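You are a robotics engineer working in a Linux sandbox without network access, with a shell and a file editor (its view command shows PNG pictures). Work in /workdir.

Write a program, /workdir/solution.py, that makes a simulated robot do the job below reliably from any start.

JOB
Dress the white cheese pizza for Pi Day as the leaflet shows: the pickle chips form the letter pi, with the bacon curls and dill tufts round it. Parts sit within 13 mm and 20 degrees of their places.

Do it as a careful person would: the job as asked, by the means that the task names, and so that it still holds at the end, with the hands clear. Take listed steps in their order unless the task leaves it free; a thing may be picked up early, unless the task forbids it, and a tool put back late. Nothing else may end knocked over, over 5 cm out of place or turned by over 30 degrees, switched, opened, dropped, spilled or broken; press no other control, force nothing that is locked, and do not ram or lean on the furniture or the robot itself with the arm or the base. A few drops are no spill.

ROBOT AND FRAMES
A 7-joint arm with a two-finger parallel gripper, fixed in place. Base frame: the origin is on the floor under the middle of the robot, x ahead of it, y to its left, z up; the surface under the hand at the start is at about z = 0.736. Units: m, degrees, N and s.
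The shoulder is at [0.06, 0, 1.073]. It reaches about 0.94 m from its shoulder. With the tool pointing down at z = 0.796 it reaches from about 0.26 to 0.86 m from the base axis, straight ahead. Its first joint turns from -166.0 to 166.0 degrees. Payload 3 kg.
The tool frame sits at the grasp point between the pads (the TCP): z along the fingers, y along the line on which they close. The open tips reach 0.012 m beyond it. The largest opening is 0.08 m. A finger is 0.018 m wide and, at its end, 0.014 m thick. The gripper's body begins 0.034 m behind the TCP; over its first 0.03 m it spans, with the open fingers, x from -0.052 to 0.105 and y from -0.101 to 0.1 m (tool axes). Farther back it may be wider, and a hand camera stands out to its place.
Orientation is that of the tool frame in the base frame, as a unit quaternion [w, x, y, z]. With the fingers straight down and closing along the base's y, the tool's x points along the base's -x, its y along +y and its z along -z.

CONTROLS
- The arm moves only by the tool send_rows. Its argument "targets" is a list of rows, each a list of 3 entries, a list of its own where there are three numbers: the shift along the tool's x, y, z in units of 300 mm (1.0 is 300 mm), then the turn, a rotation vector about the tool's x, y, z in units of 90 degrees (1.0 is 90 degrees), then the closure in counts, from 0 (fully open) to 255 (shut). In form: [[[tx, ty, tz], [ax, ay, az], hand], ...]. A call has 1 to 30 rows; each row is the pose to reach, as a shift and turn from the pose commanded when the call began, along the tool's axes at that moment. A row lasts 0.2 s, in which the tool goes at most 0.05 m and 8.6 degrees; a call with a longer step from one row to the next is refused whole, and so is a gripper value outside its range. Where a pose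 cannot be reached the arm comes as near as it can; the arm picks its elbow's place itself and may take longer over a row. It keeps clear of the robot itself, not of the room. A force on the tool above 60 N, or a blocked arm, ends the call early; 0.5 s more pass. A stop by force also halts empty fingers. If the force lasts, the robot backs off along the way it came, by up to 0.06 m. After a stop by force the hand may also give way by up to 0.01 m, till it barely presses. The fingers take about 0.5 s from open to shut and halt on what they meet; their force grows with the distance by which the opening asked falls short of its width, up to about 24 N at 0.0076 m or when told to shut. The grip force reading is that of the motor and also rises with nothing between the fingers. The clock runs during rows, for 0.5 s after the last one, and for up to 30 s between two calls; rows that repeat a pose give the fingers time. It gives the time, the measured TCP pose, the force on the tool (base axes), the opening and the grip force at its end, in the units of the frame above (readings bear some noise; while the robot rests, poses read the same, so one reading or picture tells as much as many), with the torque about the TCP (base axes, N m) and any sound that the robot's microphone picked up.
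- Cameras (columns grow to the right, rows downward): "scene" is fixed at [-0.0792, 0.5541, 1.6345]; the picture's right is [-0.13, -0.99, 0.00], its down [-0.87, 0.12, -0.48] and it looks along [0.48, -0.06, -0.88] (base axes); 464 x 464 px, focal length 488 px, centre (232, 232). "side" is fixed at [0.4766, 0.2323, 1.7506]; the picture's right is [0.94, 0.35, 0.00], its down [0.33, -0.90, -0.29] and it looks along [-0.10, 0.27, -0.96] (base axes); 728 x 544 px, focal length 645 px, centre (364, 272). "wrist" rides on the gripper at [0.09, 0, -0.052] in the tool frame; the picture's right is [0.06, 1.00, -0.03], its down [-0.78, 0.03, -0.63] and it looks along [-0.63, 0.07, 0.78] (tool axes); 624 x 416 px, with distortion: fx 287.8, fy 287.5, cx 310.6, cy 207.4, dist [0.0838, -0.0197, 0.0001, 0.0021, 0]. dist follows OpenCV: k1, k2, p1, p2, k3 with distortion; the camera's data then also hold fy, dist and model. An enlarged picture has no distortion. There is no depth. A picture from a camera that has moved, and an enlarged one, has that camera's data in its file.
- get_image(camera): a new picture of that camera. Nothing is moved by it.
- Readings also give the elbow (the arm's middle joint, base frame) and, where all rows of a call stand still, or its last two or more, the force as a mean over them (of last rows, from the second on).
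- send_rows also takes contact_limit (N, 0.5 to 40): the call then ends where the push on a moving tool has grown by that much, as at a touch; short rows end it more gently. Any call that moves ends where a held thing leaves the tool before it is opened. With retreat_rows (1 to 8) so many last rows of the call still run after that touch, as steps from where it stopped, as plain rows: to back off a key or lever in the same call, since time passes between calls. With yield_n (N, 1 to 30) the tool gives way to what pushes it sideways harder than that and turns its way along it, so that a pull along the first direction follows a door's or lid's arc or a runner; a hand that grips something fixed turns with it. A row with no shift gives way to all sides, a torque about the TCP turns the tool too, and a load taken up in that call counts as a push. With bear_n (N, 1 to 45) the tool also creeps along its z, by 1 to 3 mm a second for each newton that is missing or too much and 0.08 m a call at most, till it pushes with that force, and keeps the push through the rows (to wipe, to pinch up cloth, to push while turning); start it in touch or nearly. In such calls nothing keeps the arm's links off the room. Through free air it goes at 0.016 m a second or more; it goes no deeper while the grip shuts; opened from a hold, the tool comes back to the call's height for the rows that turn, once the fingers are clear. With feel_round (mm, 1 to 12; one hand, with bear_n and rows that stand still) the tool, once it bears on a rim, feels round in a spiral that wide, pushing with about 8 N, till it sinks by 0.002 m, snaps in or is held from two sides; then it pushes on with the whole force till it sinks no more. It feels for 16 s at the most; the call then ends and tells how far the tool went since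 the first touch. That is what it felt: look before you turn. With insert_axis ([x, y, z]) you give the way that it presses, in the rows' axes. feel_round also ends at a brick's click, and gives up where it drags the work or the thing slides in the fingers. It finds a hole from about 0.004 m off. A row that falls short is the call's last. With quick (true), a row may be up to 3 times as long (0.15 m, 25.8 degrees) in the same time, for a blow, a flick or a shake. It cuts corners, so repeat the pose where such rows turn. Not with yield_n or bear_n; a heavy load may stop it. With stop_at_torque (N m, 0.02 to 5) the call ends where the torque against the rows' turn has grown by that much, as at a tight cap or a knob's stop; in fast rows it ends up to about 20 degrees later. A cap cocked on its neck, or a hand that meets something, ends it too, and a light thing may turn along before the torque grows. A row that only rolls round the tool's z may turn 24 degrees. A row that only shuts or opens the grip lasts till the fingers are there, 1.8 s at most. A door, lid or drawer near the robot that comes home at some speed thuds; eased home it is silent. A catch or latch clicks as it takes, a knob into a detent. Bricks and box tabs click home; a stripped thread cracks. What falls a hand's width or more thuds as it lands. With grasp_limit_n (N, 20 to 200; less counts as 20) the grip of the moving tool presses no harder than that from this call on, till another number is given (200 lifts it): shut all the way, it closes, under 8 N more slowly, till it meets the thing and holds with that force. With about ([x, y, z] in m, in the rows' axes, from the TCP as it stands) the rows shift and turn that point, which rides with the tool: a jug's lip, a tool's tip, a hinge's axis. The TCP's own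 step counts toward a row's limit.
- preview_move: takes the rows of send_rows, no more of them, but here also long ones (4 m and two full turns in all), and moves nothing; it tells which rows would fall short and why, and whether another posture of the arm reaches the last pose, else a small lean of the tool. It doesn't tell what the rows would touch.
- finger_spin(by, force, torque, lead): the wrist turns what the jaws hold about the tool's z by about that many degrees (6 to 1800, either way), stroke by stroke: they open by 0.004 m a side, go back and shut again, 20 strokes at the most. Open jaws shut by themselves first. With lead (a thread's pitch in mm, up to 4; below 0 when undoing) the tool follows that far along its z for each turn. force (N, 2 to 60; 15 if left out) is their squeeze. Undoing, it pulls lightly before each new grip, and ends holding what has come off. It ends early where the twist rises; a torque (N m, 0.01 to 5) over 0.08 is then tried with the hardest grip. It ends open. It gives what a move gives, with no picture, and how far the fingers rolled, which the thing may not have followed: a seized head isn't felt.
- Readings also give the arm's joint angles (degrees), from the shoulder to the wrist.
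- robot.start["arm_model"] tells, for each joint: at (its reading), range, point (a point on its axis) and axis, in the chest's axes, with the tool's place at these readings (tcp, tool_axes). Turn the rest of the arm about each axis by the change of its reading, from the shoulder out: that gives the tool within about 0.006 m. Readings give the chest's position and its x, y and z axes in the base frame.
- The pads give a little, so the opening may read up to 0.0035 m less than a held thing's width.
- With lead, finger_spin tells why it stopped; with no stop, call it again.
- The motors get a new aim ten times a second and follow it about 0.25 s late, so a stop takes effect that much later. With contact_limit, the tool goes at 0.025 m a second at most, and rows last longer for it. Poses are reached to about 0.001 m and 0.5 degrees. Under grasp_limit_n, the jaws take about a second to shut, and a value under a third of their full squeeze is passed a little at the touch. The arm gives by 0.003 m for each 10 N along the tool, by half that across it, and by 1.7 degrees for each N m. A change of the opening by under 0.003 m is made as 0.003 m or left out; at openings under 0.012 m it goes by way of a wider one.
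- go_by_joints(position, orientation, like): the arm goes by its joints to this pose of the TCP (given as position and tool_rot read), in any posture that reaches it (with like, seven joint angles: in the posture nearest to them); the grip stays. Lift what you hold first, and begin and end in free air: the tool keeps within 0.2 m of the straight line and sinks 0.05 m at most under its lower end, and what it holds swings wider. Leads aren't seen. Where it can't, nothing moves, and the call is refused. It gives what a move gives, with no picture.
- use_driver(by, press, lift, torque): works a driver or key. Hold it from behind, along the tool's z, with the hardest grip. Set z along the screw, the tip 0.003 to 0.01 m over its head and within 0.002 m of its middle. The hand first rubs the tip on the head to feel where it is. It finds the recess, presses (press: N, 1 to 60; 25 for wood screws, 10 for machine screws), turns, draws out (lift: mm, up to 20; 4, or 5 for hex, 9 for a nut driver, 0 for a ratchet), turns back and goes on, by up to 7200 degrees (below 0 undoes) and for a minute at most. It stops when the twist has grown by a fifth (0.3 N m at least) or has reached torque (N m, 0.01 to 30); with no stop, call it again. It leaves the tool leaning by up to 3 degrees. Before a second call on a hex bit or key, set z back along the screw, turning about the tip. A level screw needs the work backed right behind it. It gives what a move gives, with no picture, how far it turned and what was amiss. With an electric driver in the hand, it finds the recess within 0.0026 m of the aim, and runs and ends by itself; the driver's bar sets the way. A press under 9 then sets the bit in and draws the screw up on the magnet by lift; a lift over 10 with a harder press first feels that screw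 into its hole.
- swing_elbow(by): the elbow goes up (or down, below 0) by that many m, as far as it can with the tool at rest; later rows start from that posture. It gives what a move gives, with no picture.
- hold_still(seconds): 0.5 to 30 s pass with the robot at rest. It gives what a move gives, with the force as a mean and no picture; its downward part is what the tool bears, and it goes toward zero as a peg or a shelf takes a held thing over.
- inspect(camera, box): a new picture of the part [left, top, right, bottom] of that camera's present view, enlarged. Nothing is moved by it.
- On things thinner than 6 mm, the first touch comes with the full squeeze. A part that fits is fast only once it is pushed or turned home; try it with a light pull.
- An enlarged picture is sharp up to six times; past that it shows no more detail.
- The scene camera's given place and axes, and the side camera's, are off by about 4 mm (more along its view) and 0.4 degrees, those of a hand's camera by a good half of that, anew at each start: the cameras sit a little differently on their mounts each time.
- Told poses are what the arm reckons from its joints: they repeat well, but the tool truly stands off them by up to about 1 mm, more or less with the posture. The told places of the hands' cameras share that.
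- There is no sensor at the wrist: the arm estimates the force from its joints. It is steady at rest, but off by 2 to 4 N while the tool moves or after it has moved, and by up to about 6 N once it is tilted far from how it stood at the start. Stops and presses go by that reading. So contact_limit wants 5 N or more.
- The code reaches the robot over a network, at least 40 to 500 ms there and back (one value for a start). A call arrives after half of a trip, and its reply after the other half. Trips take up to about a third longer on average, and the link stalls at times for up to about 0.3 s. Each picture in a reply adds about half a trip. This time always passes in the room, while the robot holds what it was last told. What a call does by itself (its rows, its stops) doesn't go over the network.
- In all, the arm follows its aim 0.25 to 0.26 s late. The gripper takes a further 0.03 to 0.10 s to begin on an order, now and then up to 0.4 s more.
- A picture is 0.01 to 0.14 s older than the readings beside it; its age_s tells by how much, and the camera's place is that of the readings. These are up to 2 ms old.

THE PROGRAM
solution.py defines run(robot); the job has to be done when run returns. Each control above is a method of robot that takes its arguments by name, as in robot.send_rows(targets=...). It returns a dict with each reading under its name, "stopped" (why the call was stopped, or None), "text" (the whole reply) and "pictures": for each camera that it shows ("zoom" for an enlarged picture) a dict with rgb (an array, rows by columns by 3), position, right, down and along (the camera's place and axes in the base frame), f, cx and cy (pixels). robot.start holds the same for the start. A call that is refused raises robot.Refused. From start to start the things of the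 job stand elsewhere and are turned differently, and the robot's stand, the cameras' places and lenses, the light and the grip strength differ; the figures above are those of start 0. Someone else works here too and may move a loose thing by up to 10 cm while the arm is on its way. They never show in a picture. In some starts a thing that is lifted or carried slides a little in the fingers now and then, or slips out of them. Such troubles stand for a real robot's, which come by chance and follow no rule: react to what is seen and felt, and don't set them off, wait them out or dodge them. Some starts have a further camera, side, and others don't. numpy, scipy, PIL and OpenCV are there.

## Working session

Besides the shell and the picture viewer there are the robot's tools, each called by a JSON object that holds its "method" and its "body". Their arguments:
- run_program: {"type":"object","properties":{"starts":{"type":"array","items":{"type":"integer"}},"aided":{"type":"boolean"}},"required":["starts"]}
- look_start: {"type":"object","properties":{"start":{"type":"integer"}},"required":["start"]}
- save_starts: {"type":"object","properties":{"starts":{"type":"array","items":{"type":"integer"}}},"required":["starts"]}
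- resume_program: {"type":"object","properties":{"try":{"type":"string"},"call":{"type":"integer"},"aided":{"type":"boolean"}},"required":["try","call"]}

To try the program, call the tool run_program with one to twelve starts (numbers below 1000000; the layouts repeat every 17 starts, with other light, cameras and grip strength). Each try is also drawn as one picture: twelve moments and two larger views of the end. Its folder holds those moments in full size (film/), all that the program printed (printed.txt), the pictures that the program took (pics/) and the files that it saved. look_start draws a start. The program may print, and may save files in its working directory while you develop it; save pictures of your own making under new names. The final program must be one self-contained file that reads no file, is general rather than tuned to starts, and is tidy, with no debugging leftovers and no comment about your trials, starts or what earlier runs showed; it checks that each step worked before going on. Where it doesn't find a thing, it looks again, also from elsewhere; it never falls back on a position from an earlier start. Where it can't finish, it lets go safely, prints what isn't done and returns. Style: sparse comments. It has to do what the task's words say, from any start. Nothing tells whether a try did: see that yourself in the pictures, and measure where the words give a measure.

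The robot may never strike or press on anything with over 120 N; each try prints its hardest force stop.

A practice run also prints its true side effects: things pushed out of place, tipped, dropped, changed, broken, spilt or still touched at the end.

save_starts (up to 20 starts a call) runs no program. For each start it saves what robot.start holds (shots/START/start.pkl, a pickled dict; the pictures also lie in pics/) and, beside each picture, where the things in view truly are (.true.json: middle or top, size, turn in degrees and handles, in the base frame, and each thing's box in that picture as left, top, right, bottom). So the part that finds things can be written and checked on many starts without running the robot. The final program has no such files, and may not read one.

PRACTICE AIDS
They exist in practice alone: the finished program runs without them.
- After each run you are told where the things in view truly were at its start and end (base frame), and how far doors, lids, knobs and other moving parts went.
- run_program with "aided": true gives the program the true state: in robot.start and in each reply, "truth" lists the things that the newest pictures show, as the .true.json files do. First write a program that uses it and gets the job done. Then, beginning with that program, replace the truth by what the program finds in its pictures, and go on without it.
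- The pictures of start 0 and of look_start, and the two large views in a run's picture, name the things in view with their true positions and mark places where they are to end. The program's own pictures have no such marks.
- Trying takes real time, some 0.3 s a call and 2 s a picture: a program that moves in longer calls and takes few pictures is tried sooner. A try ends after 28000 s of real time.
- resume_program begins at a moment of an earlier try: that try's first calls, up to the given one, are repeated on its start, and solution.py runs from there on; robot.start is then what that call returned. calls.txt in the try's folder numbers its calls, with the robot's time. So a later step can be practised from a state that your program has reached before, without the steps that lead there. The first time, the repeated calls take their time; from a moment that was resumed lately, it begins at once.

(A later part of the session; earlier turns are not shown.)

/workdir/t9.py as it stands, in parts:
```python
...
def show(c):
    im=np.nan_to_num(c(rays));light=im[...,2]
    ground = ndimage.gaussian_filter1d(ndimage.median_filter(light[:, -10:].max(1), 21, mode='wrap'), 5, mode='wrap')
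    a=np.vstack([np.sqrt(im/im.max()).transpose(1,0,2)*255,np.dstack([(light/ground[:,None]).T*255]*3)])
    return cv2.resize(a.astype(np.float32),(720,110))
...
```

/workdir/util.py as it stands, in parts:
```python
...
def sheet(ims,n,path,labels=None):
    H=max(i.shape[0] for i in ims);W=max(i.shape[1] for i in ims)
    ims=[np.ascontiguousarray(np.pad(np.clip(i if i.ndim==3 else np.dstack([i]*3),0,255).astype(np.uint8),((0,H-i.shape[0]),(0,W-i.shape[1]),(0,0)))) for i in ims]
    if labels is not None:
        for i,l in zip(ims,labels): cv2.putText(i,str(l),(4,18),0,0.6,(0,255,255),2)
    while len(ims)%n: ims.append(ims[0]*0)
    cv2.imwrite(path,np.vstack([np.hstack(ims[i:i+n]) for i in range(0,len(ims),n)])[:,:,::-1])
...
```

```bash
cd /workdir && cat src/g_job.py src/z_debug.py
```

```text
BOARD_THICKNESS = .009
CRUST_HEIGHT = .016
FLAT_CHEESE = .74
INK_LINE = .0042
TIP_GAP = .0015
HOVER = .06
SPREAD = {CHIP: 1.045, CURL: 1, TUFT: 1}
WIDTH_PER_RADIUS = {CHIP: 2, CURL: 2.1, TUFT: 1.83}
SQUEEZE = .0023
TILTS = (0, -7, 7, -13, 13, -18, -23, -28, -33)
CLOSE_ENOUGH, TURNED_ENOUGH = .009, 14


def grasp_pose(part, yaw, tilt):
    lean = spin(abs(tilt))
    return pose(part.xy, part.z + TIP_GAP + FINGER_REACH * lean.real + FINGER_HALF_WIDTH * lean.imag, yaw, tilt)


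def finger_room(part, yaw, tilt, others):
    """The gap between other parts and fingers that just touch this one."""
    room = .02
    for other in others:
        local = (other.xy - part.xy) * spin(-yaw)
        along = abs(local.real) - FINGER_HALF_WIDTH - other.height * abs(np.radians(tilt))
        across = abs(abs(local.imag) - part.radius - FINGER_THICKNESS / 2) - FINGER_THICKNESS / 2
        room = min(room, np.hypot(max(along, 0), max(across, 0)) - other.radius)
    return room


class Job:
    def __init__(self, robot):
        self.robot = robot
        self.arm = Arm(robot)
        self.board_z = TABLE + BOARD_THICKNESS
        self.pizza = self.plan = self.cheese = self.held = None
        self.steps, self.parts, self.boards, self.foreign = [], [], [], []
        self.looks = {}
        self.squeeze = dict.fromkeys(KINDS, SQUEEZE)

    # Getting to know the table

    def stand_back(self, xy, back, above, side=0, z=None):
        """Looks at a spot from a slant, so that the hand's shadow falls short of it."""
        target = point(xy, self.board_z if z is None else z)
        yaw = bearing(xy) + side
        goal = self.arm.facing(target, target + point(-back * spin(yaw), above), yaw)
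        self.arm.go(goal)
        if abs(self.arm.reply['joint angles'][2]) > 30 and not side:
            self.arm.swing(goal)

    def find_pizza(self):
        z = self.board_z + .02
        xy, score = find_pizza(View(self.robot.start['pictures']['scene']), z)
        self.arm.rise(TABLE + .25)
        for side in (bearing(xy) if score > .3 else 0, 45, 90, -45, -90):
            self.arm.swing(pose(level(SHOULDER) + .4 * spin(side), TABLE + .48, side, 9))
            xy, score = find_pizza(self.arm.look(), z)
            if score < .43:
                xy, score = find_pizza(View(self.robot.get_image(camera='scene')['pictures']['scene']), z)
            if score >= .43:
                return Pizza(xy, z)
        raise Trouble('the pizza was not found')

    def read_leaflet(self):
        problem = Trouble('the leaflet was not found')
        for side, back in ((0, .4), (-20, .42), (20, .42), (0, .52)):
            behind = self.pizza.xy + .25 * spin(bearing(self.pizza.xy))
            self.stand_back(behind, back, .6 * back, side, self.pizza.z + .085)
            view = self.arm.look()
            page = find_page(view, self.pizza.xy, self.board_z - BOARD_THICKNESS)
            if page is None:
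                continue
            self.arm.page = page
            try:
                self.plan = Plan(self.arm.look(page.at(page.share(*PLAN_PANEL) + polar(page.size.real / 5.5))), page)
                return view
            except Trouble as trouble:
                problem = trouble
        raise problem

    def measure_pizza(self):
        """Finds the pizza's place and turn from above; what lies on it moves along."""
        old = self.pizza
        for side in (90, 135, -80):
            target, out = point(self.pizza.xy, old.z), bearing(self.pizza.xy)
            eye = point(level(SHOULDER) + min(abs(level(target - SHOULDER)) - .03, .66) * spin(out), old.z + .52)
            self.arm.go(self.arm.facing(target, eye, out + side))
            xy, score = find_pizza(self.arm.look(), old.z)
            self.pizza = replace(old, xy=xy if abs(xy - old.xy) < .15 else old.xy)
            view = self.arm.look_round(self.pizza.xy, old.z, .19)
            new, lead = fit_pizza(view, self.pizza, self.plan.outline)
            if lead > 1.35:
                self.pizza = new
                for part in self.parts:
                    if abs(old.within(part.xy)) < 1:
                        part.xy = new.at(old.within(part.xy))
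                        part.turn = None if part.turn is None else part.turn + new.turn - old.turn
                return view
        raise Trouble("the pizza's outline did not match the leaflet's")

    def measure_cheese(self):
        for angle in (45, 30):
            views = []
            for side in (angle, -angle):
                self.stand_back(self.pizza.xy, .27, .3, side, self.pizza.z)
                views.append(self.arm.look_round(self.pizza.xy, self.pizza.z, .135))
            z, fit = cheese_height(*views, self.pizza)
            if fit > .5:
                self.pizza.z = z
                return
        raise Trouble('the height of the cheese could not be measured')

    def radius(self, kind):
        return self.pizza.radius * (np.mean([p.radius for p in self.plan.places if p.kind == kind]) - INK_LINE)

    def count(self, kind):
        return sum(place.kind == kind for place in self.plan.places)

    def on_board(self, xy):
        return any(board.depth(xy) > 0 for board in self.boards)

    def surface(self, xy):
        if abs(self.pizza.within(xy)) < 1:
            return self.pizza.z
        return self.board_z - (0 if self.on_board(xy) else BOARD_THICKNESS)

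    def sight(self, view, centre, kind):
        """All that looks like a part of this kind in a view, as (part, fit, colours)."""
        model = Part(kind, centre, self.board_z, self.radius(kind))
        spots, fits = likeness(view, model, .24, .0012)
        white = np.mean([board.white for board in self.boards], 0)
        for peak in peaks(fits, 8, .3)[:60]:
            part = replace(model, xy=spots[peak])
            part.z = self.surface(part.xy - view.slant(part.middle) * .01)
            part.xy -= view.slant(part.middle) * (part.z - model.z)
            part, fit = locate(view, part, .003)
            colours = complexion(view, part)
            if fit > LIKELY and np.isfinite(colours).all() and kind_by_colour(colours, white) == kind:
                yield part, fit, colours

    def survey(self):
        """Finds the boards and every part; parts that still lie as they did keep what is known of them."""
        self.arm.hand = 0
        known, found = self.parts, []
        for side in (0, 25, -25):
            self.stand_back(self.pizza.xy, .36, .5, side, self.pizza.z)
            centres = self.pizza.xy + np.array([0, -.03 + .34j, -.03 - .34j]) * spin(bearing(self.pizza.xy))
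            views = [self.arm.look_round(centre, self.board_z, .23) for centre in centres]
            if not side:
                self.boards = []
                self.cheese = views[0], replace(self.pizza)
            boards = [item for view, centre in zip(views, centres) for item in find_boards(view, centre, self.board_z)]
            for _, board in sorted(boards, key=lambda item: -item[0] * abs(item[1].size) ** .1):
                if not self.on_board(board.xy):
                    self.boards.append(board)
            for kind in KINDS if self.boards else ():
                seen = [item for view, centre in zip(views, centres) for item in self.sight(view, centre, kind)]
                self.choose(kind, seen, found)
            if len(found) == len(self.plan.places):
                break
        self.parts = [next((p for p in known if p.kind == new.kind and abs(p.xy - new.xy) < .005), new) for new in found]

    def choose(self, kind, seen, found):
        """Adds the sightings that are this job's parts to found; look-alikes are noted and left alone."""
        served = [colours for part, fit, colours in seen if fit > SURE and self.on_board(part.xy)]
        if kind not in self.looks:
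            if not served:
                return
            self.looks[kind] = np.median(served, 0)

        def doubt(sighting):
            part, fit, colours = sighting
            difference = colours - self.looks[kind]
            unlike = abs(difference - .7 * difference.mean()).mean()
            if self.on_board(part.xy) or abs(self.pizza.within(part.xy)) < FLAT_CHEESE:
                return unlike - fit
            return 2 * unlike - fit + .1 + any(abs(part.xy - xy) < .012 for xy in self.foreign)

        for sighting in sorted(seen, key=doubt):
            part = sighting[0]
            if any(abs(part.xy - other.xy) < 1.3 * part.radius for other in found):
                continue
            if sum(other.kind == kind for other in found) == self.count(kind):
                if part.z < self.board_z:
                    self.foreign.append(part.xy)
            elif doubt(sighting) < -.2:
                found.append(part)

    def calibrate(self):
        """Learns how the camera sits, from chips seen at four turns of the hand, and the boards' height by touch."""
        for _ in range(3):
            self.survey()
            chips = [part for part in self.parts if part.kind == CHIP and self.on_board(part.xy)]
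            if len(chips) < 3:
                continue
            middle = np.mean([chip.xy for chip in chips])
            self.stand_back(middle, .27, .3)
            views = [self.arm.look_round(middle, self.board_z, .16)]
            stand = level(SHOULDER) + min(abs(middle - level(SHOULDER)) - .02, .74) * spin(bearing(middle))
            for side in (-90, 0, 170, 90):
                self.arm.go(pose(stand, self.board_z + .11, bearing(stand) + side))
                views.append(self.arm.look_round(stand, self.board_z, .11))
            if fit_mount(views, chips, .021, .01) and fit_mount(views, chips, .004, .01):
                spot = next(self.free_spots(None, .021), None)
                if spot is None:
                    raise Trouble('there is no free spot on the boards')
                self.board_z = self.arm.touch(spot, chips[0].z)
                for chip in chips:
                    chip.z = self.board_z
                if fit_mount(views, chips, .012, 1e-5) and fit_mount(views, chips, .004, 1e-5):
                    for chip in chips:
                        chip.turn = self.turn_of(chip, views)
                    self.parts = chips
                    return
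            self.arm.mount[:] = 0
            self.parts = []
        raise Trouble('the pickle chips were not found on a board')

    def prepare(self):
        self.pizza = self.find_pizza()
        leaflet = self.read_leaflet()
        order = read_order(leaflet, self.arm.page)
        self.measure_pizza()
        self.calibrate()
        self.arm.page = find_page(leaflet, self.pizza.xy, self.board_z - BOARD_THICKNESS) or self.arm.page
        self.pizza.z = self.board_z + .02
        self.measure_cheese()
        self.measure_pizza()
        self.survey()
        # Within a step, the place that leaves the fingers most room comes last.
        left = {drawn: self.place(drawn, SPREAD[drawn.kind]) for drawn in self.plan.places}

        def freedom(drawn):
            others = [place for key, place in left.items() if key is not drawn]
            return order.index(drawn.kind), sum(finger_room(left[drawn], yaw, 0, others) > .004 for yaw in range(0, 180, 5))

        while left:
            self.steps.insert(0, max(left, key=freedom))
            del left[self.steps[0]]

    # Looking at single parts

    def turn_of(self, part, views):
        """The part's turn against its glyph on the leaflet, or None if that is unclear."""
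        evidence = np.zeros(SYMMETRY[part.kind])
        z = part.z + part.height * (.5 if part.kind == TUFT else .9)
        for view in views:
            seen, fit = locate(view, part, .004)
            if fit > LIKELY:
                evidence += self.plan.turn_evidence(part.kind, lambda spots: view.sample(point(seen.xy + part.radius * spots, z)))
        turn = evidence.argmax()
        rival = evidence[abs(wrap(np.arange(len(evidence)) - turn, len(evidence))) > 15].max()
        return float(turn) if evidence.max() > 1.15 * rival > 0 else None

    def examine(self, part):
        """Measures a part from above; False if it is not there."""
        self.arm.hand = 0
        views = []
        if part.kind == CHIP:
            for side in (0, 45):
                self.stand_back(part.xy, .24, .27, side)
                views.append(self.arm.look_round(part.xy, part.z, .04))
        poses = [self.arm.facing(part.middle, part.middle + .17 * UP, bearing(part.xy) + side, 14) for side in (45, 90, 135, 175)]
        poses.sort(key=lambda at: (-min(self.arm.room(at), .015), abs(at[3] - self.arm.pose[3])))
        for at in poses[:2]:
            self.arm.go(at)
            views.append(self.arm.look_round(part.xy, part.z, .036))
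            seen, fit = locate(views[-1], part, .014)
            if fit < LIKELY:
                return False
            part.xy = seen.xy
            part.turn = self.turn_of(part, views)
            if part.turn is not None:
                break
        return True

    def pizza_stayed(self, view, xy):
        """Whether the cheese round a spot still lies as it did."""
        before, pizza = self.cheese
        step = .0008
        wide = freckles(before, pizza.at(self.pizza.within(xy + grid(.048, step))), pizza.z)
        spots = xy + grid(.04, step)
        bare = abs(self.pizza.within(spots)) < FLAT_CHEESE
        for part in self.parts:
            bare &= abs(spots - part.xy - view.slant(part.middle) * part.height / 2) > part.radius + .008
        fit = cv2.matchTemplate(wide, freckles(view, spots, pizza.z) * bare, cv2.TM_CCORR)
        return abs(grid(.008, step).flat[fit.argmax()]) < .0045

    # Planning

    def place(self, drawn, spread=1):
        return Part(drawn.kind, self.pizza.at(drawn.xy * spread), self.pizza.z, self.radius(drawn.kind), self.pizza.turn)

    def occupant(self, drawn):
        """The part that sits well on a place, if any."""
        place = self.place(drawn)
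        for part in self.parts:
            if (part.kind == place.kind and abs(part.xy - place.xy) < CLOSE_ENOUGH and part.turn is not None
                    and abs(wrap(part.turn - place.turn, SYMMETRY[part.kind])) < TURNED_ENOUGH
                    and self.gap(part.xy, part) > part.radius - .002):
                return part
        return None

    def gap(self, xy, but):
        return np.min([abs(xy - other.xy) - other.radius for other in self.parts if other is not but] + [1 + 0 * abs(xy)], 0)

    def free_spots(self, part, needed):
        """Clear spots on the boards within easy reach, the best first."""
        for board in sorted(self.boards, key=lambda b: abs(b.xy - level(self.arm.pose))):
            spots = board.xy + grid(.2, .002)
            room = np.minimum(self.gap(spots, part), board.depth(spots) + .003)
            distance = abs(spots - level(SHOULDER))
            merit = np.where((room > needed) & (abs(distance - .62) < .15), np.minimum(room, .036) - .01 * distance, 0)
            yield from (spots[peak] for peak in peaks(merit, 15, 0)[:3])

    def grasp_cost(self, part, yaw, tilt, moved):
        """How awkward it is to have the fingers round a part like this; infinite where they cannot be."""
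        at = grasp_pose(part, yaw, tilt)
        side = yaw - bearing(part.xy)
        if not -92 <= side <= 185 or self.arm.room(at) < 0:
            return np.inf
        body = hand_points(at)
        ground = np.where(abs(self.pizza.within(level(body))) < 1.05, self.pizza.z + CRUST_HEIGHT, self.board_z + .015)
        headroom = (body[:, 2] - ground).min()
        room = self.room_for_fingers(part, yaw, tilt, moved)
        if headroom < 0 or room < -.002:
            return np.inf
        return max(1 - room / .008, 0) ** 2 * 10 + max(1 - headroom / .008, 0) + abs(tilt) / 6 + ((side - 45) / 200) ** 2

    def room_for_fingers(self, part, yaw, tilt, moved):
        room = finger_room(part, yaw, tilt, [p for p in self.parts if p is not moved and abs(p.xy - part.xy) < .07])
        corner = FINGER_HALF_WIDTH + 1j * (part.radius + FINGER_THICKNESS)
        reach = abs(part.xy + spin(yaw) * np.array([corner, -corner, corner.conjugate(), -corner.conjugate()]) - self.pizza.xy)
        if abs(self.pizza.within(part.xy)) < 1:
            return min(room, max(FLAT_CHEESE * self.pizza.radius - reach.max() + .003, .1 * (self.pizza.radius - reach.max()) - .001))
        return min(room, reach.min() - self.pizza.radius)

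    def best_way(self, part, goal, tilts):
        """The cheapest (pick yaw, place yaw, tilt); a goal without a turn leaves the wrist as it is."""
        turn = bearing(goal.xy) - bearing(part.xy) if goal.turn is None else goal.turn - part.turn
        period = SYMMETRY[part.kind]
        ways = []
        for tilt in tilts:
            for yaw in bearing(part.xy) + np.arange(-90, 185, 5):
                cost = self.grasp_cost(part, yaw, tilt, part)
                for change in wrap(turn, period) + np.array([-period, 0, period]) if cost < np.inf else ():
                    ways.append((cost + self.grasp_cost(goal, yaw + change, tilt, part) + abs(change) / 200, yaw, yaw + change, tilt))
        return min(ways, default=(np.inf,))

    def aim(self, drawn, part):
        """The place, eased away from neighbours that lie too near."""
        goal = self.place(drawn, SPREAD[drawn.kind])
        for _ in range(3):
            for other in self.parts:
                away = goal.xy - other.xy
                if other is not part:
                    goal.xy += np.sign(away) * np.clip((goal.radius + other.radius + .003 - abs(away)) / 2, 0, .001)
        return goal

    # Handling

    def hover_pose(self, at, z):
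        axis = attitude(*at[3:])[:, 2]
        height = max(z + HOVER, self.pizza.z + CRUST_HEIGHT + .026)
        return at + np.append(axis * (height - at[2]) / axis[2], [0, 0])

    def pick(self, part, yaw, tilt):
        """Takes a part up; False if it is not where it was or stays lying."""
        room = self.room_for_fingers(part, yaw, tilt, part)
        self.arm.hand = wide = closure(2 * part.radius + 2 * np.clip(room - .002, .0025, .006))
        self.arm.go(self.hover_pose(grasp_pose(part, yaw, tilt), part.z))
        seen, fit = locate(self.arm.look_round(part.xy, part.z, .06), part, .012)
        if fit < LIKELY or abs(seen.xy - part.xy) > .006:
            return False
        part.xy = seen.xy
        at = grasp_pose(part, yaw, tilt)
        self.arm.go(at, step=.01)
        self.held = part, at
        self.arm.set_hand(closure(part.radius * WIDTH_PER_RADIUS[part.kind] - self.squeeze[part.kind]))
        self.arm.go(self.hover_pose(at, part.z), step=.01)
        if locate(self.arm.look_round(part.xy, part.z, .075), part, .006)[1] > max(.75 * fit, LIKELY):
            self.held, self.arm.hand = None, wide
            self.squeeze[part.kind] = min(self.squeeze[part.kind] + .0005, 2 * SQUEEZE)
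            return False
        return True

    def release(self, at, z):
        self.arm.go(at + [0, 0, .006, 0, 0], step=.012)
        self.arm.go(at + [0, 0, .0007, 0, 0], step=.003)
        self.arm.set_hand(self.arm.hand - 22)
        self.held = None
        self.arm.go(self.hover_pose(at, z), step=.01)

    def put_back(self):
        part, at = self.held
        self.arm.go(self.hover_pose(at, part.z))
        self.release(at, part.z)

    def carry(self, part, goal, way):
        """Moves a part; False if anything was not as expected."""
        _, pick_yaw, place_yaw, tilt = way
        if not self.pick(part, pick_yaw, tilt):
            return False
        at = grasp_pose(goal, place_yaw, tilt)
        self.arm.go(self.hover_pose(at, goal.z))
        view = self.arm.look_round(goal.xy, goal.z, .075)
        if not self.on_board(goal.xy) and not self.pizza_stayed(view, goal.xy):
            self.put_back()
            return False
        self.release(at, goal.z)
        seen, fit = locate(self.arm.look_round(goal.xy, goal.z, .06), goal, .012)
        if fit < LIKELY:
            self.parts.remove(part)
            return False
        kept = part.turn is not None and abs(seen.xy - goal.xy) < .006
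        part.xy, part.z, part.turn = seen.xy, goal.z, part.turn + place_yaw - pick_yaw if kept else None
        return True

    def set_aside(self, part):
        """Brings a part to a clear spot on a board, where it can be taken from any side."""
        for spot in self.free_spots(part, part.radius + .008):
            goal = replace(part, xy=spot, z=self.board_z, turn=None)
            way = self.best_way(part, goal, TILTS)
            if way[0] < np.inf:
                return self.carry(part, goal, way)
        return False

    def advance(self, drawn):
        """One move toward filling a place; False if the table needs a fresh look."""
        place = self.place(drawn, SPREAD[drawn.kind])
        seated = [self.occupant(step) for step in self.steps]
        loose = [part for part in self.parts if part not in seated]
        strays = [part for part in loose if abs(self.pizza.within(part.xy)) < 1]
        choices = strays or [part for part in loose if part.kind == drawn.kind]
        if not choices:
            return False
        part = min(choices, key=lambda p: abs(p.xy - (place.xy if strays else level(SHOULDER))))
        if part.turn is None and not self.examine(part):
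            return False
        if part.kind == drawn.kind and part.turn is not None:
            goal = self.aim(drawn, part)
            way = self.best_way(part, goal, TILTS[:1] if reach_left(grasp_pose(goal, 0, 0)) > 0 else TILTS)
            if way[0] < 6:
                return self.carry(part, goal, way)
        return self.set_aside(part)

    def review(self):
        self.arm.hand = 0
        self.measure_pizza()
        self.survey()

    def missing(self):
        return [drawn for drawn in self.steps if self.occupant(drawn) is None]

    def dress(self):
        for _ in range(3):
            for drawn in self.steps:
                for _ in range(6):
                    if self.occupant(drawn):
                        break
                    if not self.advance(drawn):
                        self.review()
            self.review()
            if not self.missing():
                return
        raise Trouble('some parts could not be put right')

    def let_go(self):
        with suppress(Trouble, self.robot.Refused):
            self.arm.rise(self.board_z + .07)
            if self.held:
                self.put_back()
            self.arm.rise(self.board_z + .15)


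def run(robot):
    job = Job(robot)
    try:
        job.prepare()
        job.dress()
        print('The pizza is dressed.')
    except (Trouble, robot.Refused) as trouble:
        job.let_go()
        kinds = [drawn.kind for drawn in job.missing()]
        left = ', '.join(f'{kinds.count(kind)} x {kind}' for kind in KINDS if kind in kinds)
        print(f'Stopped, as {trouble}. Not done: {left or ("the last check" if job.steps else "all toppings")}.')


# ---- development wrapper ----
import pickle, sys, time, traceback
_run = run
_LOG = []
_F = open('trace.txt', 'w')
def _fmt(v):
    if isinstance(v, Part): return f"<{v.kind.split()[1]} {v.xy.real:.4f},{v.xy.imag:.4f} z{v.z:.4f} t{None if v.turn is None else round(float(v.turn))}>"
    if isinstance(v, Pizza): return f"<pizza {v.xy.real:.4f},{v.xy.imag:.4f} z{v.z:.4f} R{v.radius:.4f} t{v.turn}>"
    if isinstance(v, View): return f"V{getattr(v, 'n', '')}"
    if isinstance(v, (tuple, list)): return '(' + ' '.join(map(_fmt, v[:5])) + ')'
    if isinstance(v, (float, complex, np.number, np.ndarray)): return np.array2string(np.round(v, 4), suppress_small=True)
    if isinstance(v, (Job, Arm)): return ''
    return str(v)[:40]
def _say(*a): print(*a, file=_F, flush=True)
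def _trace(owner, name, enter=False):
    f = getattr(owner, name)
    def g(*a, **k):
        s = ' '.join(map(_fmt, a))
        if enter: _say(f"> {name} {s} @{a[0].arm.reply['clock']:.0f}s")
        r = f(*a, **k)
        _say(f'  {name} {"" if enter else s} -> {_fmt(r)}' + (f' {_fmt(a[0].pizza)}' if name.startswith('measure') else '') + (f' parts {[sum(p.kind == q for p in a[0].parts) for q in KINDS]} unknown {sum(p.turn is None for p in a[0].parts)} boards {len(a[0].boards)} mount {_fmt(a[0].arm.mount)}' if name == 'survey' else ''))
        return r
    setattr(owner, name, g)
for _n in ('carry', 'set_aside', 'examine', 'review', 'put_back'): _trace(Job, _n, True)
for _n in ('find_pizza', 'measure_pizza', 'measure_cheese', 'survey', 'pick', 'pizza_stayed', 'in_hand', 'is_free', 'spot_is_free'):
    if hasattr(Job, _n): _trace(Job, _n)
_trace(Arm, 'touch')
_look = Arm.look
def _look2(self, points=None):
    v = _look(self, points); v.n = len(_LOG)
    fr = sys._getframe(1)
    while fr.f_code.co_name.startswith('look'): fr = fr.f_back
    loc = {k: dict(vars(x)) for k, x in fr.f_locals.items() if isinstance(x, Part)}
    _LOG.append(dict(where=fr.f_code.co_name, rgb=v.rgb.astype(np.uint8), eye=v.eye, axes=v.axes, focal=v.focal, centre=v.centre, pose=self.pose, hand=self.hand, loc=loc, truth=self.robot.truth, held=bool(_JOB[0].held), width=self.reply['width'], force=self.reply['grip_force']))
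    return v
Arm.look = _look2
_locate = locate
def locate(view, part, reach):
    r = _locate(view, part, reach); w = sys._getframe(1).f_code.co_name
    if w not in ('sight', 'fit_mount', 'turn_of'): _say(f'    locate[{w}] V{view.n} fit {r[1]:.2f} off {(r[0].xy - part.xy) * 1e3:.1f}')
    return r
_JOB = []
_init = Job.__init__
def _init2(self, robot):
    _JOB.append(self); _init(self, robot)
Job.__init__ = _init2
class _Robot:
    def __init__(self, robot):
        self.r = robot; self.start = robot.start; self.Refused = robot.Refused; self.truth = None; self.n = 0
    def __getattr__(self, name):
        def call(**k):
            self.n += 1
            try: r = getattr(self.r, name)(**k)
            except self.Refused as e:
                _say('    REFUSED', name, e); raise
            if 'truth' in r and r.get('pictures'): self.truth = r['truth']
            if name in ('send_rows', 'go_by_joints'):
                who = sys._getframe(2).f_code.co_name
                odd = [l for l in r['text'].split('\n') if l.split(':')[0] not in ('clock', 'position', 'tool_rot', 'contact_force', 'mean force', 'torque', 'width', 'grip_force', 'joint angles', 'elbow', 'chest position', 'chest axes', "joints allow a turn about the tool's z of")]
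                if r['stopped'] or odd or who == 'set_hand' or name != 'send_rows' or np.linalg.norm(r['contact_force']) > 8:
                    _say(f"    #{self.n} {who} w{r['width']*1e3:.1f}/{80*(1-_JOB[0].arm.hand/255):.1f} f{r['grip_force']} F{np.round(r['contact_force'])} q{np.round(r['joint angles']).astype(int)}", 'ODD' * bool(odd), str(odd)[:150] * bool(odd))
            return r
        return call
def run(robot):
    t0 = time.time()
    try: _run(_Robot(robot))
    finally:
        j = _JOB[0]
        end = dict(mount=j.arm.mount, board_z=j.board_z, pizza=vars(j.pizza), parts=[vars(p) for p in j.parts], places=[vars(j.place(d)) for d in j.steps], boards=[vars(b) for b in j.boards])
        if 'truth' in robot.start: end['truth'] = robot.get_image(camera='scene')['truth']; end['truth0'] = robot.start['truth']
        pickle.dump((_LOG, end), open('log.pkl', 'wb'))
        _say(f'real {time.time() - t0:.0f}s cpu {time.process_time():.0f}s')
```

```bash
cd /workdir && cat src/c_parts.py src/e_pizza.py
```

```text
@dataclass(eq=False)
class Part:
    """A topping, or the place for one; z is the surface under it."""
    kind: str
    xy: complex
    z: float
    radius: float
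    turn: float = None

    @property
    def height(self):
        return self.radius * HEIGHT_PER_RADIUS[self.kind]

    @property
    def middle(self):
        return point(self.xy, self.z + self.height * np.mean(WALL[self.kind]))


CONTRAST = {CHIP: (-.5, -1, 1), CURL: (-.5, 1.5, 0), TUFT: (-1, -1, 0)}
SOFTNESS = {CHIP: .0006, CURL: .0009, TUFT: .002}
RIDGES_PER_RADIUS = 2.3
SURE, LIKELY = .55, .4
WALL = {CHIP: (.22, .78), CURL: (.1, .9), TUFT: (.1, .45)}
RIM_CONTRAST = {CURL: (0, 1, 1), TUFT: (-.3, -1, .8)}


def likeness(view, part, half, step):
    """Spots round a part, and how well its outline fits at each (up to 1)."""
    spots = part.xy + grid(half + .025, step)
    shade = np.tensordot(CONTRAST[part.kind], tones(view.sample(point(spots, part.middle[2]))), 1)
    sigma = max(SOFTNESS[part.kind] / step, 1)
    slope = np.nan_to_num(gradient(smooth(shade, sigma))) * sigma
    slope /= abs(slope) + .05
    normals = spin(DEGREES)
    rise = np.ptp(WALL[part.kind]) * part.height / 2
    shift = rise * view.slant(point(part.xy + part.radius * normals, part.middle[2]))
    outline = (part.radius * normals + shift * np.sign((shift / normals).real)) / step
    size = round(.025 / step)
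    kernel = np.zeros((2 * size + 1,) * 2, np.complex64)
    np.add.at(kernel, tuple(np.rint([outline.imag, outline.real]).astype(int) + size), normals.conj() / 360)
    return spots, fftconvolve(slope, kernel, 'same').real


def locate(view, part, reach):
    """The part where it fits best within reach, and how well."""
    spots, fit = likeness(view, part, reach, .0003)
    fit[abs(spots - part.xy) > reach] = -1
    return replace(part, xy=spots.flat[fit.argmax()]), fit.max()


def fit_mount(views, parts, reach, slack):
    """Sets the camera's offset on its bracket, and the parts' places, so that all views agree."""
    mount = views[0].mount
    sightings = {}
    for part in parts:
        found = [(view, *locate(view, part, reach)) for view in views]
        pixels = [(view, view.project(seen.middle)) for view, seen, fit in found if fit > SURE]
        if len(pixels) > 2:
            sightings[part] = pixels
    if len(sightings) < len(parts) / 2:
        return False

    def misses(values):
        mount[:] = values[:6]
        result = [values / np.repeat([.004, .005, slack], [3, 3, 1])]
        for part, pixels in sightings.items():
            spots = np.array([view.hit(pixel, part.middle[2] + values[6]) for view, pixel in pixels])
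            weights = np.array([1000 / (view.eye[2] - part.z + .1) for view, _ in pixels])
            part.xy = np.average(spots, weights=weights ** 2)
            result.append(((spots - part.xy) * weights).view(float))
        return np.concatenate(result)

    values = least_squares(misses, np.append(mount, 0), loss='soft_l1', x_scale=.003).x
    agreed = np.median(abs(misses(values))) < 5
    for part in parts:
        part.z += values[6]
    return agreed


def ridge_evidence(colours):
    """Strength of a chip's ridges for each degree of turn; colours(spots) takes spots in radii."""
    spots = grid(1, .04)
    inside = abs(spots) < .85
    across = np.multiply.outer(spin(-np.arange(180)), spots[inside]).real
    green = np.log(colours(spots)[..., 1] + 4)
    evidence = np.zeros(180)
    for frequency in (RIDGES_PER_RADIUS, 2 * RIDGES_PER_RADIUS):
        detail = np.nan_to_num(green - blur(green, 7.5 / frequency)) * (1 - (abs(spots) / .85) ** 4)
        power = abs(np.exp(2j * np.pi * frequency * across) @ detail[inside]) ** 2
        evidence += power / (np.median(power) + 1e-9)
    return evidence


def fringe(colours, contrast):
    """Angular spectrum of a part's ragged rim, taken round its own middle."""
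    rays = polar(np.linspace(.56, 1.44, 45))
    middle = 0
    for _ in range(3):
        shade = smooth(np.tensordot(contrast, tones(colours(middle + rays)), 1), .7)
        body = np.median(np.nan_to_num(shade[:, :6]))
        shade = np.nan_to_num(shade, nan=body)
        ground = ndimage.median_filter(np.median(shade[:, -6:], 1), 15, mode='wrap')[:, None]
        ink = (shade - ground) / np.maximum(body - ground, .2)
        rim = .02 * np.clip((ink[:, 8:-6] - .25) / .2, 0, 1).sum(1)
        clear = ndimage.minimum_filter1d(body - ground[:, 0], 31, mode='wrap') > .5 * np.median(body - ground)
        if clear.any():
            rim = np.interp(DEGREES, DEGREES[clear], rim[clear], period=360)
        middle += 2 * np.mean(rim * spin(DEGREES))
    spectrum = np.fft.rfft(rim)[:40] * np.clip((np.arange(40) - 1) / 8, 0, 1)
    return spectrum / (np.linalg.norm(spectrum) + 1e-9)


def complexion(view, part):
    """Logarithmic colours of a part's core, rim and near side."""
    spots = grid(1, .1)
    top = view.sample(point(part.xy + part.radius * spots, part.z + .7 * part.height))
    near = -np.sign(view.slant(part.middle)) * spin(40 * spots.real)
    side = view.sample(point(part.xy + .9 * part.radius * near, part.z + part.height * (.45 + .15 * spots.imag)))
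    return np.log(4 + np.array([top[abs(spots) < .35].mean(0), top[abs(abs(spots) - .55) < .15].mean(0), side.mean((0, 1))]))


def kind_by_colour(colours, white):
    red, green, _ = colours[:2].mean(0) - np.log(4 + white)
    return CURL if red - green > .27 else CHIP if red > -.65 else TUFT


@dataclass
class Board:
    xy: complex
    size: complex
    turn: float
    white: np.ndarray

    def depth(self, xy):
        """How far spots lie inside the edge."""
        local = (xy - self.xy) * spin(-self.turn)
        return np.minimum(self.size.real / 2 - abs(local.real), self.size.imag / 2 - abs(local.imag))


def find_boards(view, centre, z):
    """White rectangles that lie flat within reach, each with how well it fills its frame."""
    step = .002
    spots = centre + grid(.36, step)
    rgb = view.sample(point(spots, z))
    _, red, yellow = tones(rgb)
    warmth = smooth(red + yellow, .7)
    for threshold in np.arange(0, .7, .04):
        mask = opened(warmth < threshold, 2).astype(np.uint8)
        for contour in cv2.findContours(mask, cv2.RETR_EXTERNAL, cv2.CHAIN_APPROX_SIMPLE)[0]:
            middle, size, turn = cv2.minAreaRect(contour)
            board = Board(spots[0, 0] + step * complex(*middle), step * complex(*size), turn, None)
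            if min(size) * step < .07 or max(size) * step > .34 or abs(board.xy - level(SHOULDER)) > .9:
                continue
            fill = cv2.contourArea(contour) / np.prod(size)
            if fill > .84:
                yield fill, replace(board, white=np.nanmedian(rgb[board.depth(spots) > 0], 0))


@dataclass
class Pizza:
    """z is the height of the cheese."""
    xy: complex
    z: float
    radius: float = .14
    turn: float = 0.

    def at(self, spots):
        return self.xy + self.radius * spin(self.turn) * spots

    def within(self, xy):
        return (xy - self.xy) / (self.radius * spin(self.turn))


def find_pizza(view, z):
    """The middle of the best pale disc in a brown ring, and its score."""
    step = .005
    spots = grid(1, step)
    _, red, yellow = tones(view.sample(point(spots, z)))
    slope = np.nan_to_num(gradient(blur(red + yellow, 1)))
    slope /= abs(slope) + .02
    normals = spin(np.arange(48) * 7.5)
    votes = [np.maximum((slope / n).real - 1.5 * abs((slope / n).imag), 0) for n in normals]
    score = np.max([sum(np.roll(v, (-round(r * n.imag), -round(r * n.real)), (0, 1)) for v, n in zip(votes, normals))
                    for r in np.arange(.093, .135, step) / step], 0) / len(normals)
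    return spots.flat[score.argmax()], score.max()


def fit_pizza(view, pizza, outline):
    """Lays the leaflet's crust outline on a view from above; gives the pizza and its lead over other turns."""
    step, growth = .0007, .004
    spots = grid(.19, step)
    field = edges(view.sample(point(pizza.xy + spots, pizza.z)), 1, 4)
    field = np.dstack([field.real, field.imag]).astype(np.float32)
    radii = .115 * np.exp(growth * np.arange(96))
    rays = (polar(radii) - spots[0, 0]) / step
    curve = outline * spin(DEGREES)
    normals = np.angle((np.roll(curve, -1) - np.roll(curve, 1)) / (1j * curve))
    offsets = wrap(np.arange(96), 96) - np.log(outline)[:, None] / growth
    pattern = np.fft.fft2(np.maximum(1 - abs(offsets), 0) * np.exp(2j * normals)[:, None]).conj()
    # Only the crust's waves count, so that the plate's round rim does not.
    pattern *= 1 - np.exp(-(wrap(DEGREES)[:, None] / 4) ** 2)

    def scores(shift):
        seen = level(remap(field, rays + shift / step)) * spin(-2 * DEGREES)[:, None]
        return np.fft.ifft2(np.fft.fft2(seen) * pattern).real[:, 12:-12]

    shift = 0
    for half, pitch in ((.012, .0012), (.0012, .0003)):
        shift = max((shift + grid(half, pitch)).flat, key=lambda s: scores(s).max())
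    score = scores(shift)
    turn, size = np.unravel_index(score.argmax(), score.shape)
    lead = score.max() / score[abs(wrap(DEGREES - turn)) > 8].max()
    return Pizza(pizza.xy + shift, pizza.z, radii[size + 12], float(turn)), lead


def freckles(view, spots, z):
    """The browned specks of the cheese, free of light and shade."""
    _, red, yellow = tones(view.sample(point(spots, z)))
    step = abs(spots[0, 1] - spots[0, 0])
    detail = np.nan_to_num(smooth(red + yellow, .0008 / step) - smooth(red + yellow, .004 / step))
    return np.clip(detail, -.1, .1)


def cheese_height(first, second, pizza):
    """The height at which two views of the cheese agree, and how well."""
    spots = pizza.xy + grid(.055, .0007)
    heights = pizza.z + np.arange(-.012, .012, .0003)
    fits = [np.corrcoef(freckles(first, spots, z).flat, freckles(second, spots, z).flat)[0, 1] for z in heights]
    return heights[np.argmax(fits)], max(fits)
```

```bash
cd /workdir && cat src/b_leaf.py src/d_plan.py; cat build.py util.py
```

```text
@dataclass
class Page:
    """The leaflet's plane, from its lower left corner."""
    corner: np.ndarray
    right: np.ndarray
    up: np.ndarray
    size: complex

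    def at(self, spots):
        return self.corner + np.multiply.outer(np.real(spots), self.right) + np.multiply.outer(np.imag(spots), self.up)

    def share(self, across, up):
        return complex(across * self.size.real, up * self.size.imag)

    def distance(self, points):
        offset = points - self.corner
        nearest = np.clip(offset @ self.right, 0, self.size.real) + 1j * np.clip(offset @ self.up, 0, self.size.imag)
        return np.linalg.norm(points - self.at(nearest), axis=-1)


def find_page(view, pizza, table):
    """The bright rectangle that stands on the table nearest to the pizza."""
    def page(v):
        along = np.exp(1j * v[2])
        return Page(np.array([v[0], v[1], table]), point(along), point(1j * along * np.sin(v[3]), np.cos(v[3])), v[4] + 1j * v[5])

    def corners(v):
        return view.project(page(v).at(np.array([0, v[4], v[4] + 1j * v[5], 1j * v[5]])))

    behind = pizza + (.2 + .2j) * spin(bearing(pizza))
    guess = [behind.real, behind.imag, np.radians(bearing(pizza) - 90), .5, .4, .28]
    expected = corners(guess) - corners(guess).mean(0)
    blue = blur(view.rgb[..., 2], .8)
    found = []
    for threshold in np.percentile(blue, 98) * np.arange(.4, .99, .03):
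        for contour in cv2.findContours(opened(blue > threshold, 1).astype(np.uint8), cv2.RETR_EXTERNAL, cv2.CHAIN_APPROX_NONE)[0]:
            quad = cv2.approxPolyDP(cv2.convexHull(contour), 6, True)[:, 0]
            area = cv2.contourArea(contour)
            if len(quad) != 4 or area < .03 * blue.size or abs(area / cv2.contourArea(quad) - 1) > .04:
                continue
            quad = quad[linear_sum_assignment(-expected @ (quad - quad.mean(0)).T)[1]]
            rim = contour[:, 0].astype(np.float32)
            sides = []
            for a, b in zip(level(quad), np.roll(level(quad), -1)):
                along = (level(rim) - a) / (b - a)
                near = rim[(abs(along.imag * abs(b - a)) < 6) & (abs(along.real - .5) < .52)]
                dx, dy, x, y = cv2.fitLine(near, cv2.DIST_L1, 0, .01, .01)[:, 0]
                sides.append(np.cross([x, y, 1.], [dx, dy, 0.]))
            meets = np.cross(np.roll(sides, 1, 0), sides)
            fit = least_squares(lambda v: (corners(v) - meets[:, :2] / meets[:, 2:]).ravel(), guess)
            sheet = page(fit.x)
            if fit.cost < 8 and abs(fit.x[3]) < 1 and sheet.distance(point(pizza, table)) < .35:
                sharpness = abs(gradient(blue))[contour[:, 0, 1], contour[:, 0, 0]].mean()
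                found.append((sharpness * area / (2 + fit.cost), sheet))
    return max(found, key=lambda item: item[0])[1] if found else None


PLAN_PANEL = (.82, .21)
STEP_ICONS = ((.623, .854), (.946, .854), (.303, .41))


def read_order(view, page):
    """The kinds in the order of the icons on the leaflet's steps."""
    colours = [view.sample(page.at(page.share(*icon) + grid(.005, .001))).mean((0, 1)) for icon in STEP_ICONS]
    light, red, _ = tones(np.array(colours))
    curl = red.argmax()
    chip = max(set(range(3)) - {curl}, key=lambda i: colours[i][1])
    return [CURL if i == curl else CHIP if i == chip else TUFT for i in range(3)]


class Plan:
    """The drawing "from above": the crust's outline and the places, in pizza radii."""

    def __init__(self, view, page):
        self.view, self.page = view, page
        self.centre, self.scale = page.share(*PLAN_PANEL), page.size.real / 8
        spots = grid(1.3, .01)
        yellow = blur(np.nan_to_num(tones(self.colours(spots))[2]), 1.5)
        paper, dough = np.median(yellow[abs(abs(spots) - 1.2) < .05]), np.median(yellow[abs(spots) < .8])
        drawn = ndimage.binary_fill_holes(yellow > .6 * paper + .4 * dough)
        discs = [b for b in blobs(opened(drawn, 10), 2e4, 4.5e4) if b[len(b) // 2, len(b) // 2]]
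        if not discs:
            raise Trouble('no plan was found on the leaflet')
        self.centre += self.scale * spots[discs[0]].mean()
        self.scale *= .01 * np.sqrt(discs[0].sum() / np.pi)

        rays = polar(np.linspace(.93, 1.07, 100))
        rise = ndimage.gaussian_filter(self.colours(rays)[..., 2], (.5, 3), order=(0, 1), mode=('wrap', 'nearest'))
        rim = ndimage.median_filter(abs(rays[0])[np.nan_to_num(rise).argmax(1)], 3, mode='wrap')
        self.outline = ndimage.gaussian_filter1d(rim / rim.mean(), .7, mode='wrap')
        self.scale *= rim.mean()
        self.places = self.read_places()
        if {p.kind for p in self.places} != set(KINDS):
            raise Trouble('the plan on the leaflet could not be read')
        self.ridges = sum(map(ridge_evidence, self.glyphs(CHIP))).argmax()
        self.fringes = {kind: np.mean([fringe(glyph, (-1, 0, 0)) for glyph in self.glyphs(kind)], 0) for kind in (CURL, TUFT)}

    def colours(self, spots):
        return self.view.sample(self.page.at(self.centre + self.scale * spots))

    def read_places(self):
        step = .003
        spots = grid(.8, step)
        rgb = blur(np.nan_to_num(self.colours(spots)), 1)
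        dough = np.median(rgb[abs(spots) < .8], 0)
        yellow = tones(rgb / dough * 150)[2]
        ink = ndimage.binary_fill_holes(rgb[..., 0] < .75 * dough[0]) & (abs(spots) < .8)
        depth = blur(ndimage.distance_transform_edt(ink), 1) * step
        places, cores = [], {}
        for peak in peaks(depth, 20, .045):
            reach = abs(spots - spots[peak]) / depth[peak]
            green = np.median(yellow[reach < .7]) > .05
            body = ink & (reach < (1.06 if green else 1.45))
            places.append(Part(CHIP, spots[body].mean(), 0, step * np.sqrt(body.sum() / np.pi)))
            if not green:
                cores[places[-1]] = rgb[abs(reach - .4) < .1].mean() / rgb[abs(reach - .7) < .12].mean()
        # Both dark glyphs are rings; the tuft's has the paler core.
        for place, core in cores.items():
            place.kind = TUFT if 2 * core > min(cores.values()) + max(cores.values()) else CURL
        return places

    def glyphs(self, kind):
        return [lambda spots, p=p: self.colours(p.xy + p.radius * spots) for p in self.places if p.kind == kind]

    def turn_evidence(self, kind, colours):
        """How well a part fits its glyph, for each degree that the glyph is turned."""
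        if kind == CHIP:
            return np.roll(ridge_evidence(colours), -self.ridges)
        return np.fft.irfft(fringe(colours, RIM_CONTRAST[kind]) * self.fringes[kind].conj(), 360) * 180
import glob,sys
s=''.join(open(f).read() for f in sorted(glob.glob('/workdir/src/[a-y]_*.py')))
open('/workdir/sol.py','w').write(s)
if len(sys.argv)>1:
    open('/workdir/solution.py','w').write(s+(open('/workdir/src/z_debug.py').read() if sys.argv[1]=='debug' else ''))
import pickle,json,glob,cv2,numpy as np
def start(s): return pickle.load(open(f'/workdir/shots/{s}/start.pkl','rb'))
def truth(s):
    c={}
    for f in sorted(glob.glob(f'/workdir/shots/{s}/pics/*.true.json')):
        for t in json.load(open(f))['things']: c[(t['name'],tuple(t['centre']))]=t
    return list(c.values())
def load(p):
    j=json.load(open(p[:-4]+'.json'))
    for k in ('position','right','down','along'): j[k]=np.array(j[k])
    j['rgb']=cv2.imread(p)[:,:,::-1].copy()
    return j
def proj(c,P):
    d=np.asarray(P,float)-c['position']
    z=d@c['along']; x=d@c['right']/z; y=d@c['down']/z
    if 'dist' in c:
        k1,k2,p1,p2,k3=c['dist']; r=x*x+y*y; g=1+k1*r+k2*r*r+k3*r**3
        x,y=x*g+2*p1*x*y+p2*(r+2*x*x),y*g+p1*(r+2*y*y)+2*p2*x*y
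    return np.stack([x*c['f']+c['cx'],y*c.get('fy',c['f'])+c['cy']],-1)
def rect(c,o,u,v,w,h):
    X,Y=np.meshgrid(np.arange(w)-w/2+.5,np.arange(h)-h/2+.5)
    P=np.asarray(o)+X[...,None]*np.asarray(u)+Y[...,None]*np.asarray(v)
    m=(proj(c,P)-0.5).astype(np.float32)
    return cv2.remap(c['rgb'],m[...,0],m[...,1],cv2.INTER_LINEAR)
def sheet(ims,n,path,labels=None):
    H=max(i.shape[0] for i in ims);W=max(i.shape[1] for i in ims)
    ims=[np.ascontiguousarray(np.pad(np.clip(i if i.ndim==3 else np.dstack([i]*3),0,255).astype(np.uint8),((0,H-i.shape[0]),(0,W-i.shape[1]),(0,0)))) for i in ims]
    if labels is not None:
        for i,l in zip(ims,labels): cv2.putText(i,str(l),(4,18),0,0.6,(0,255,255),2)
    while len(ims)%n: ims.append(ims[0]*0)
    cv2.imwrite(path,np.vstack([np.hstack(ims[i:i+n]) for i in range(0,len(ims),n)])[:,:,::-1])
def ray(c,uv):
    uv=np.asarray(uv,float)
    x=(uv[...,0]-c['cx'])/c['f'];y=(uv[...,1]-c['cy'])/c.get('fy',c['f'])
    if 'dist' in c:
        q=cv2.undistortPoints(np.stack([x,y],-1).reshape(-1,1,2),np.eye(3),np.array(c['dist'])).reshape(uv.shape);x,y=q[...,0],q[...,1]
    d=c['along']+x[...,None]*c['right']+y[...,None]*c['down']
    return d/np.linalg.norm(d,axis=-1,keepdims=True)
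def onz(c,uv,z):
    d=ray(c,uv);return c['position']+d*((z-c['position'][2])/d[...,2])[...,None]
def tri(obs):
    A=np.zeros((3,3));b=np.zeros(3)
    for c,uv in obs:
        d=ray(c,uv);M=np.eye(3)-np.outer(d,d);A+=M;b+=M@c['position']
    return np.linalg.solve(A,b)
def getlog(s):
    f=glob.glob(f'/workdir/runs/01[23]_start{s}/log.pkl')[0]
    L=pickle.load(open(f,'rb')); D={}
    for l in L[:-1]: D.setdefault(l[0],[]).append(l)
    return D,L[-1][1]
```

```bash
cd /workdir && ls runs; tail -75 runs/017_start33/trace.txt | cut -c1-220; ls runs/017_start33 runs/017_start33/film
```

```text
002_start0
003_start23
006_start0
006_start1
006_start10
007_start0
007_start1
007_start2
007_start3
008_start10
009_start10
010_start13
010_start8
011_start13
012_start17
012_start18
012_start19
012_start20
012_start21
012_start22
012_start23
012_start24
012_start25
012_start26
012_start27
012_start28
013_start29
013_start30
013_start31
013_start32
013_start33
014_start33
015_start33
016_start33
017_start33
    locate[carry] V74 fit 0.51 off 1.2+0.6j
  carry  -> True
> examine  <curl 0.6233,0.3096 z0.7415 tNone> @334s
    locate[examine] V75 fit 0.86 off -0.6-1.5j
  examine  -> True
> carry  <curl 0.6227,0.3081 z0.7415 t1> <curl 0.4254,0.4835 z0.7627 t353> (0.326 163.7056 155.7056 0) @336s
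    locate[pick] V76 fit 0.80 off -0.9+0.6j
    #225 set_hand w22.2/21.3 f2.9 F[2. 1. 1.] q[  17   45   12  104  -16   33 -125]  
    locate[pick] V77 fit 0.10 off 0.6-2.1j
  pick  <curl 0.6227,0.3081 z0.7415 t1> 163.7056 0 -> True
  pizza_stayed  V78 0.4254+0.4835j -> True
    #232 set_hand w28.3/28.2 f0.1 F[ 1. -0.  1.] q[ 39  38  14 113 -16  31 -92]  
    locate[carry] V79 fit 0.74 off 1.2+1.2j
  carry  -> True
> examine  <curl 0.6611,0.3495 z0.7415 tNone> @353s
    locate[examine] V80 fit 0.86 off -0.9-0.9j
  examine  -> True
> carry  <curl 0.6602,0.3486 z0.7415 t305> <curl 0.5103,0.5939 z0.7627 t353> (0.2483 60.1483 108.1483 0) @356s
    locate[pick] V81 fit 0.79 off 0.0+1.2j
    #240 set_hand w22.4/21.3 f4.8 F[ 0. -0.  2.] q[ 34  52  -4  89   5  40 -33]  
    locate[pick] V82 fit 0.07 off 3.0+4.8j
  pick  <curl 0.6602,0.3486 z0.7415 t305> 60.1483 0 -> True
  pizza_stayed  V83 0.5103+0.5939j -> True
    #247 set_hand w28.3/28.2 f0.1 F[1. 1. 1.] q[ 49  58   6  72  -7  50 -52]  
    locate[carry] V84 fit 0.65 off 0.9+1.5j
  carry  -> True
> examine  <curl 0.7331,0.4206 z0.7415 tNone> @375s
    locate[examine] V85 fit 0.85 off -1.2-1.5j
  examine  -> True
> set_aside  <curl 0.7319,0.4191 z0.7415 t5> @378s
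> carry  <curl 0.7319,0.4191 z0.7415 t5> <curl 0.6098,0.3146 z0.7415 tNone> (2.3442 76.9565 74.7829 7) @378s
    locate[pick] V86 fit 0.70 off -0.6+1.2j
    #255 set_hand w22.3/21.3 f3.9 F[1. 0. 0.] q[ 29  70   3  55   3  51 -49]  
    locate[pick] V87 fit 0.09 off -3.6-3.3j
  pick  <curl 0.7319,0.4191 z0.7415 t5> 76.9565 7 -> True
    #262 set_hand w28.4/28.2 f0.0 F[1. 1. 1.] q[ 26  42   4 110   7  24 -52]  
    locate[carry] V89 fit 0.79 off 0.0-0.9j
  carry  -> True
  set_aside  -> True
> carry  <curl 0.6098,0.3137 z0.7415 t3> <curl 0.5781,0.4792 z0.7627 t353> (1.3962 19.7122 9.8858 0) @397s
    locate[pick] V90 fit 0.83 off 0.6-0.3j
    #268 set_hand w22.1/21.3 f3.4 F[1. 1. 0.] q[ 41  44 -11 105  15  32   0]  
    locate[pick] V91 fit 0.07 off -0.6+5.7j
  pick  <curl 0.6098,0.3137 z0.7415 t3> 19.7122 0 -> True
  pizza_stayed  V92 0.5781+0.4792j -> True
    #275 set_hand w28.3/28.2 f0.1 F[ 0. -0.  0.] q[ 53  52 -12  86  14  44  25]  
    locate[carry] V93 fit 0.80 off 0.0+0.3j
  carry  -> True
> examine  <tuft 0.6587,0.2778 z0.7415 tNone> @414s
    locate[examine] V94 fit 0.89 off -1.8-1.2j
  examine  -> True
> set_aside  <tuft 0.6569,0.2766 z0.7415 t159> @417s
> carry  <tuft 0.6569,0.2766 z0.7415 t159> <tuft 0.6098,0.3146 z0.7415 tNone> (0.0246 69.866 74.7829 0) @417s
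    locate[pick] V95 fit 0.87 off 0.0+1.2j
    #283 set_hand w20.4/20.4 f0.2 F[0. 0. 0.] q[ 28  46  -4  99   5  34 -48]  
    locate[pick] V96 fit 0.06 off 5.7+0.3j
  pick  <tuft 0.6569,0.2766 z0.7415 t159> 69.866 0 -> True
    #290 set_hand w27.4/27.3 f0.2 F[1. 1. 1.] q[ 32  43  -3 106   4  31 -47]  
    locate[carry] V98 fit 0.87 off 0.0+0.6j
  carry  -> True
  set_aside  -> True
> set_aside  <tuft 0.6098,0.3152 z0.7415 t164> @434s
> carry  <tuft 0.6098,0.3152 z0.7415 t164> <tuft 0.6098,0.3146 z0.7415 tNone> (0.0002 74.83 74.7829 0) @434s
    locate[pick] V99 fit 0.87 off -0.3+0.0j
    #296 set_hand w20.4/20.4 f0.1 F[ 1. -0.  1.] q[ 32  43  -2 106   3  30 -47]  
    locate[pick] V100 fit 0.49 off -5.7+1.8j
  pick  <tuft 0.6098,0.3152 z0.7415 t164> 74.83 0 -> True
    #301 go w20.5/20.4 f0.4 F[-1.  1. 10.] q[ 33  42  -3 106   4  32 -48]  
    #302 go w20.6/20.4 f0.7 F[-2.  1. 22.] q[ 33  42  -3 106   4  32 -48]  
    #303 go w20.5/20.4 f0.0 F[ 0.  1. 28.] q[ 33  42  -3 106   4  32 -48]  
> put_back  @450s
    #307 go w20.4/20.4 f0.1 F[-0. -1. 11.] q[ 32  42  -2 106   3  32 -47]  
    #308 go w20.4/20.4 f0.1 F[-1. -1. 21.] q[ 32  42  -3 106   3  32 -47]  
    #309 go w20.4/20.4 f0.1 F[-1. -3. 30.] q[ 32  42  -3 106   3  32 -46]  
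real 432s cpu 11s
runs/017_start33:
calls.txt
film
film.png
log.pkl
pics
printed.txt
solution.py
trace.txt

runs/017_start33/film:
00_0s.png
01_28s.png
02_53s.png
03_86s.png
04_111s.png
05_139s.png
06_166s.png
07_205s.png
08_259s.png
09_323s.png
10_404s.png
11_455s.png
```

```bash
cd /workdir && cat > show.py <<'E'
import sys,pickle,glob,cv2,numpy as np
from util import sheet
def load(run):
    f=sorted(glob.glob(f'/workdir/runs/*{run}/log.pkl'))[-1]
    return pickle.load(open(f,'rb'))
if __name__=='__main__':
    L,end=load(sys.argv[1]); idx=[int(a) for a in sys.argv[2].split(',')]
    W=int(sys.argv[3]) if len(sys.argv)>3 else 420
    ims=[]
    for i in idx:
        im=L[i]['rgb']; s=W/max(im.shape[:2]); ims.append(cv2.resize(im,None,fx=s,fy=s,interpolation=cv2.INTER_AREA))
    sheet(ims,min(len(ims),int(sys.argv[4]) if len(sys.argv)>4 else 3),'/workdir/v/show.png',[f"{i} {L[i]['where']}" for i in idx])
E
python show.py 017_start33 93,94,95,96,97,98,99,100,101 480
```

```text
(no output)
```

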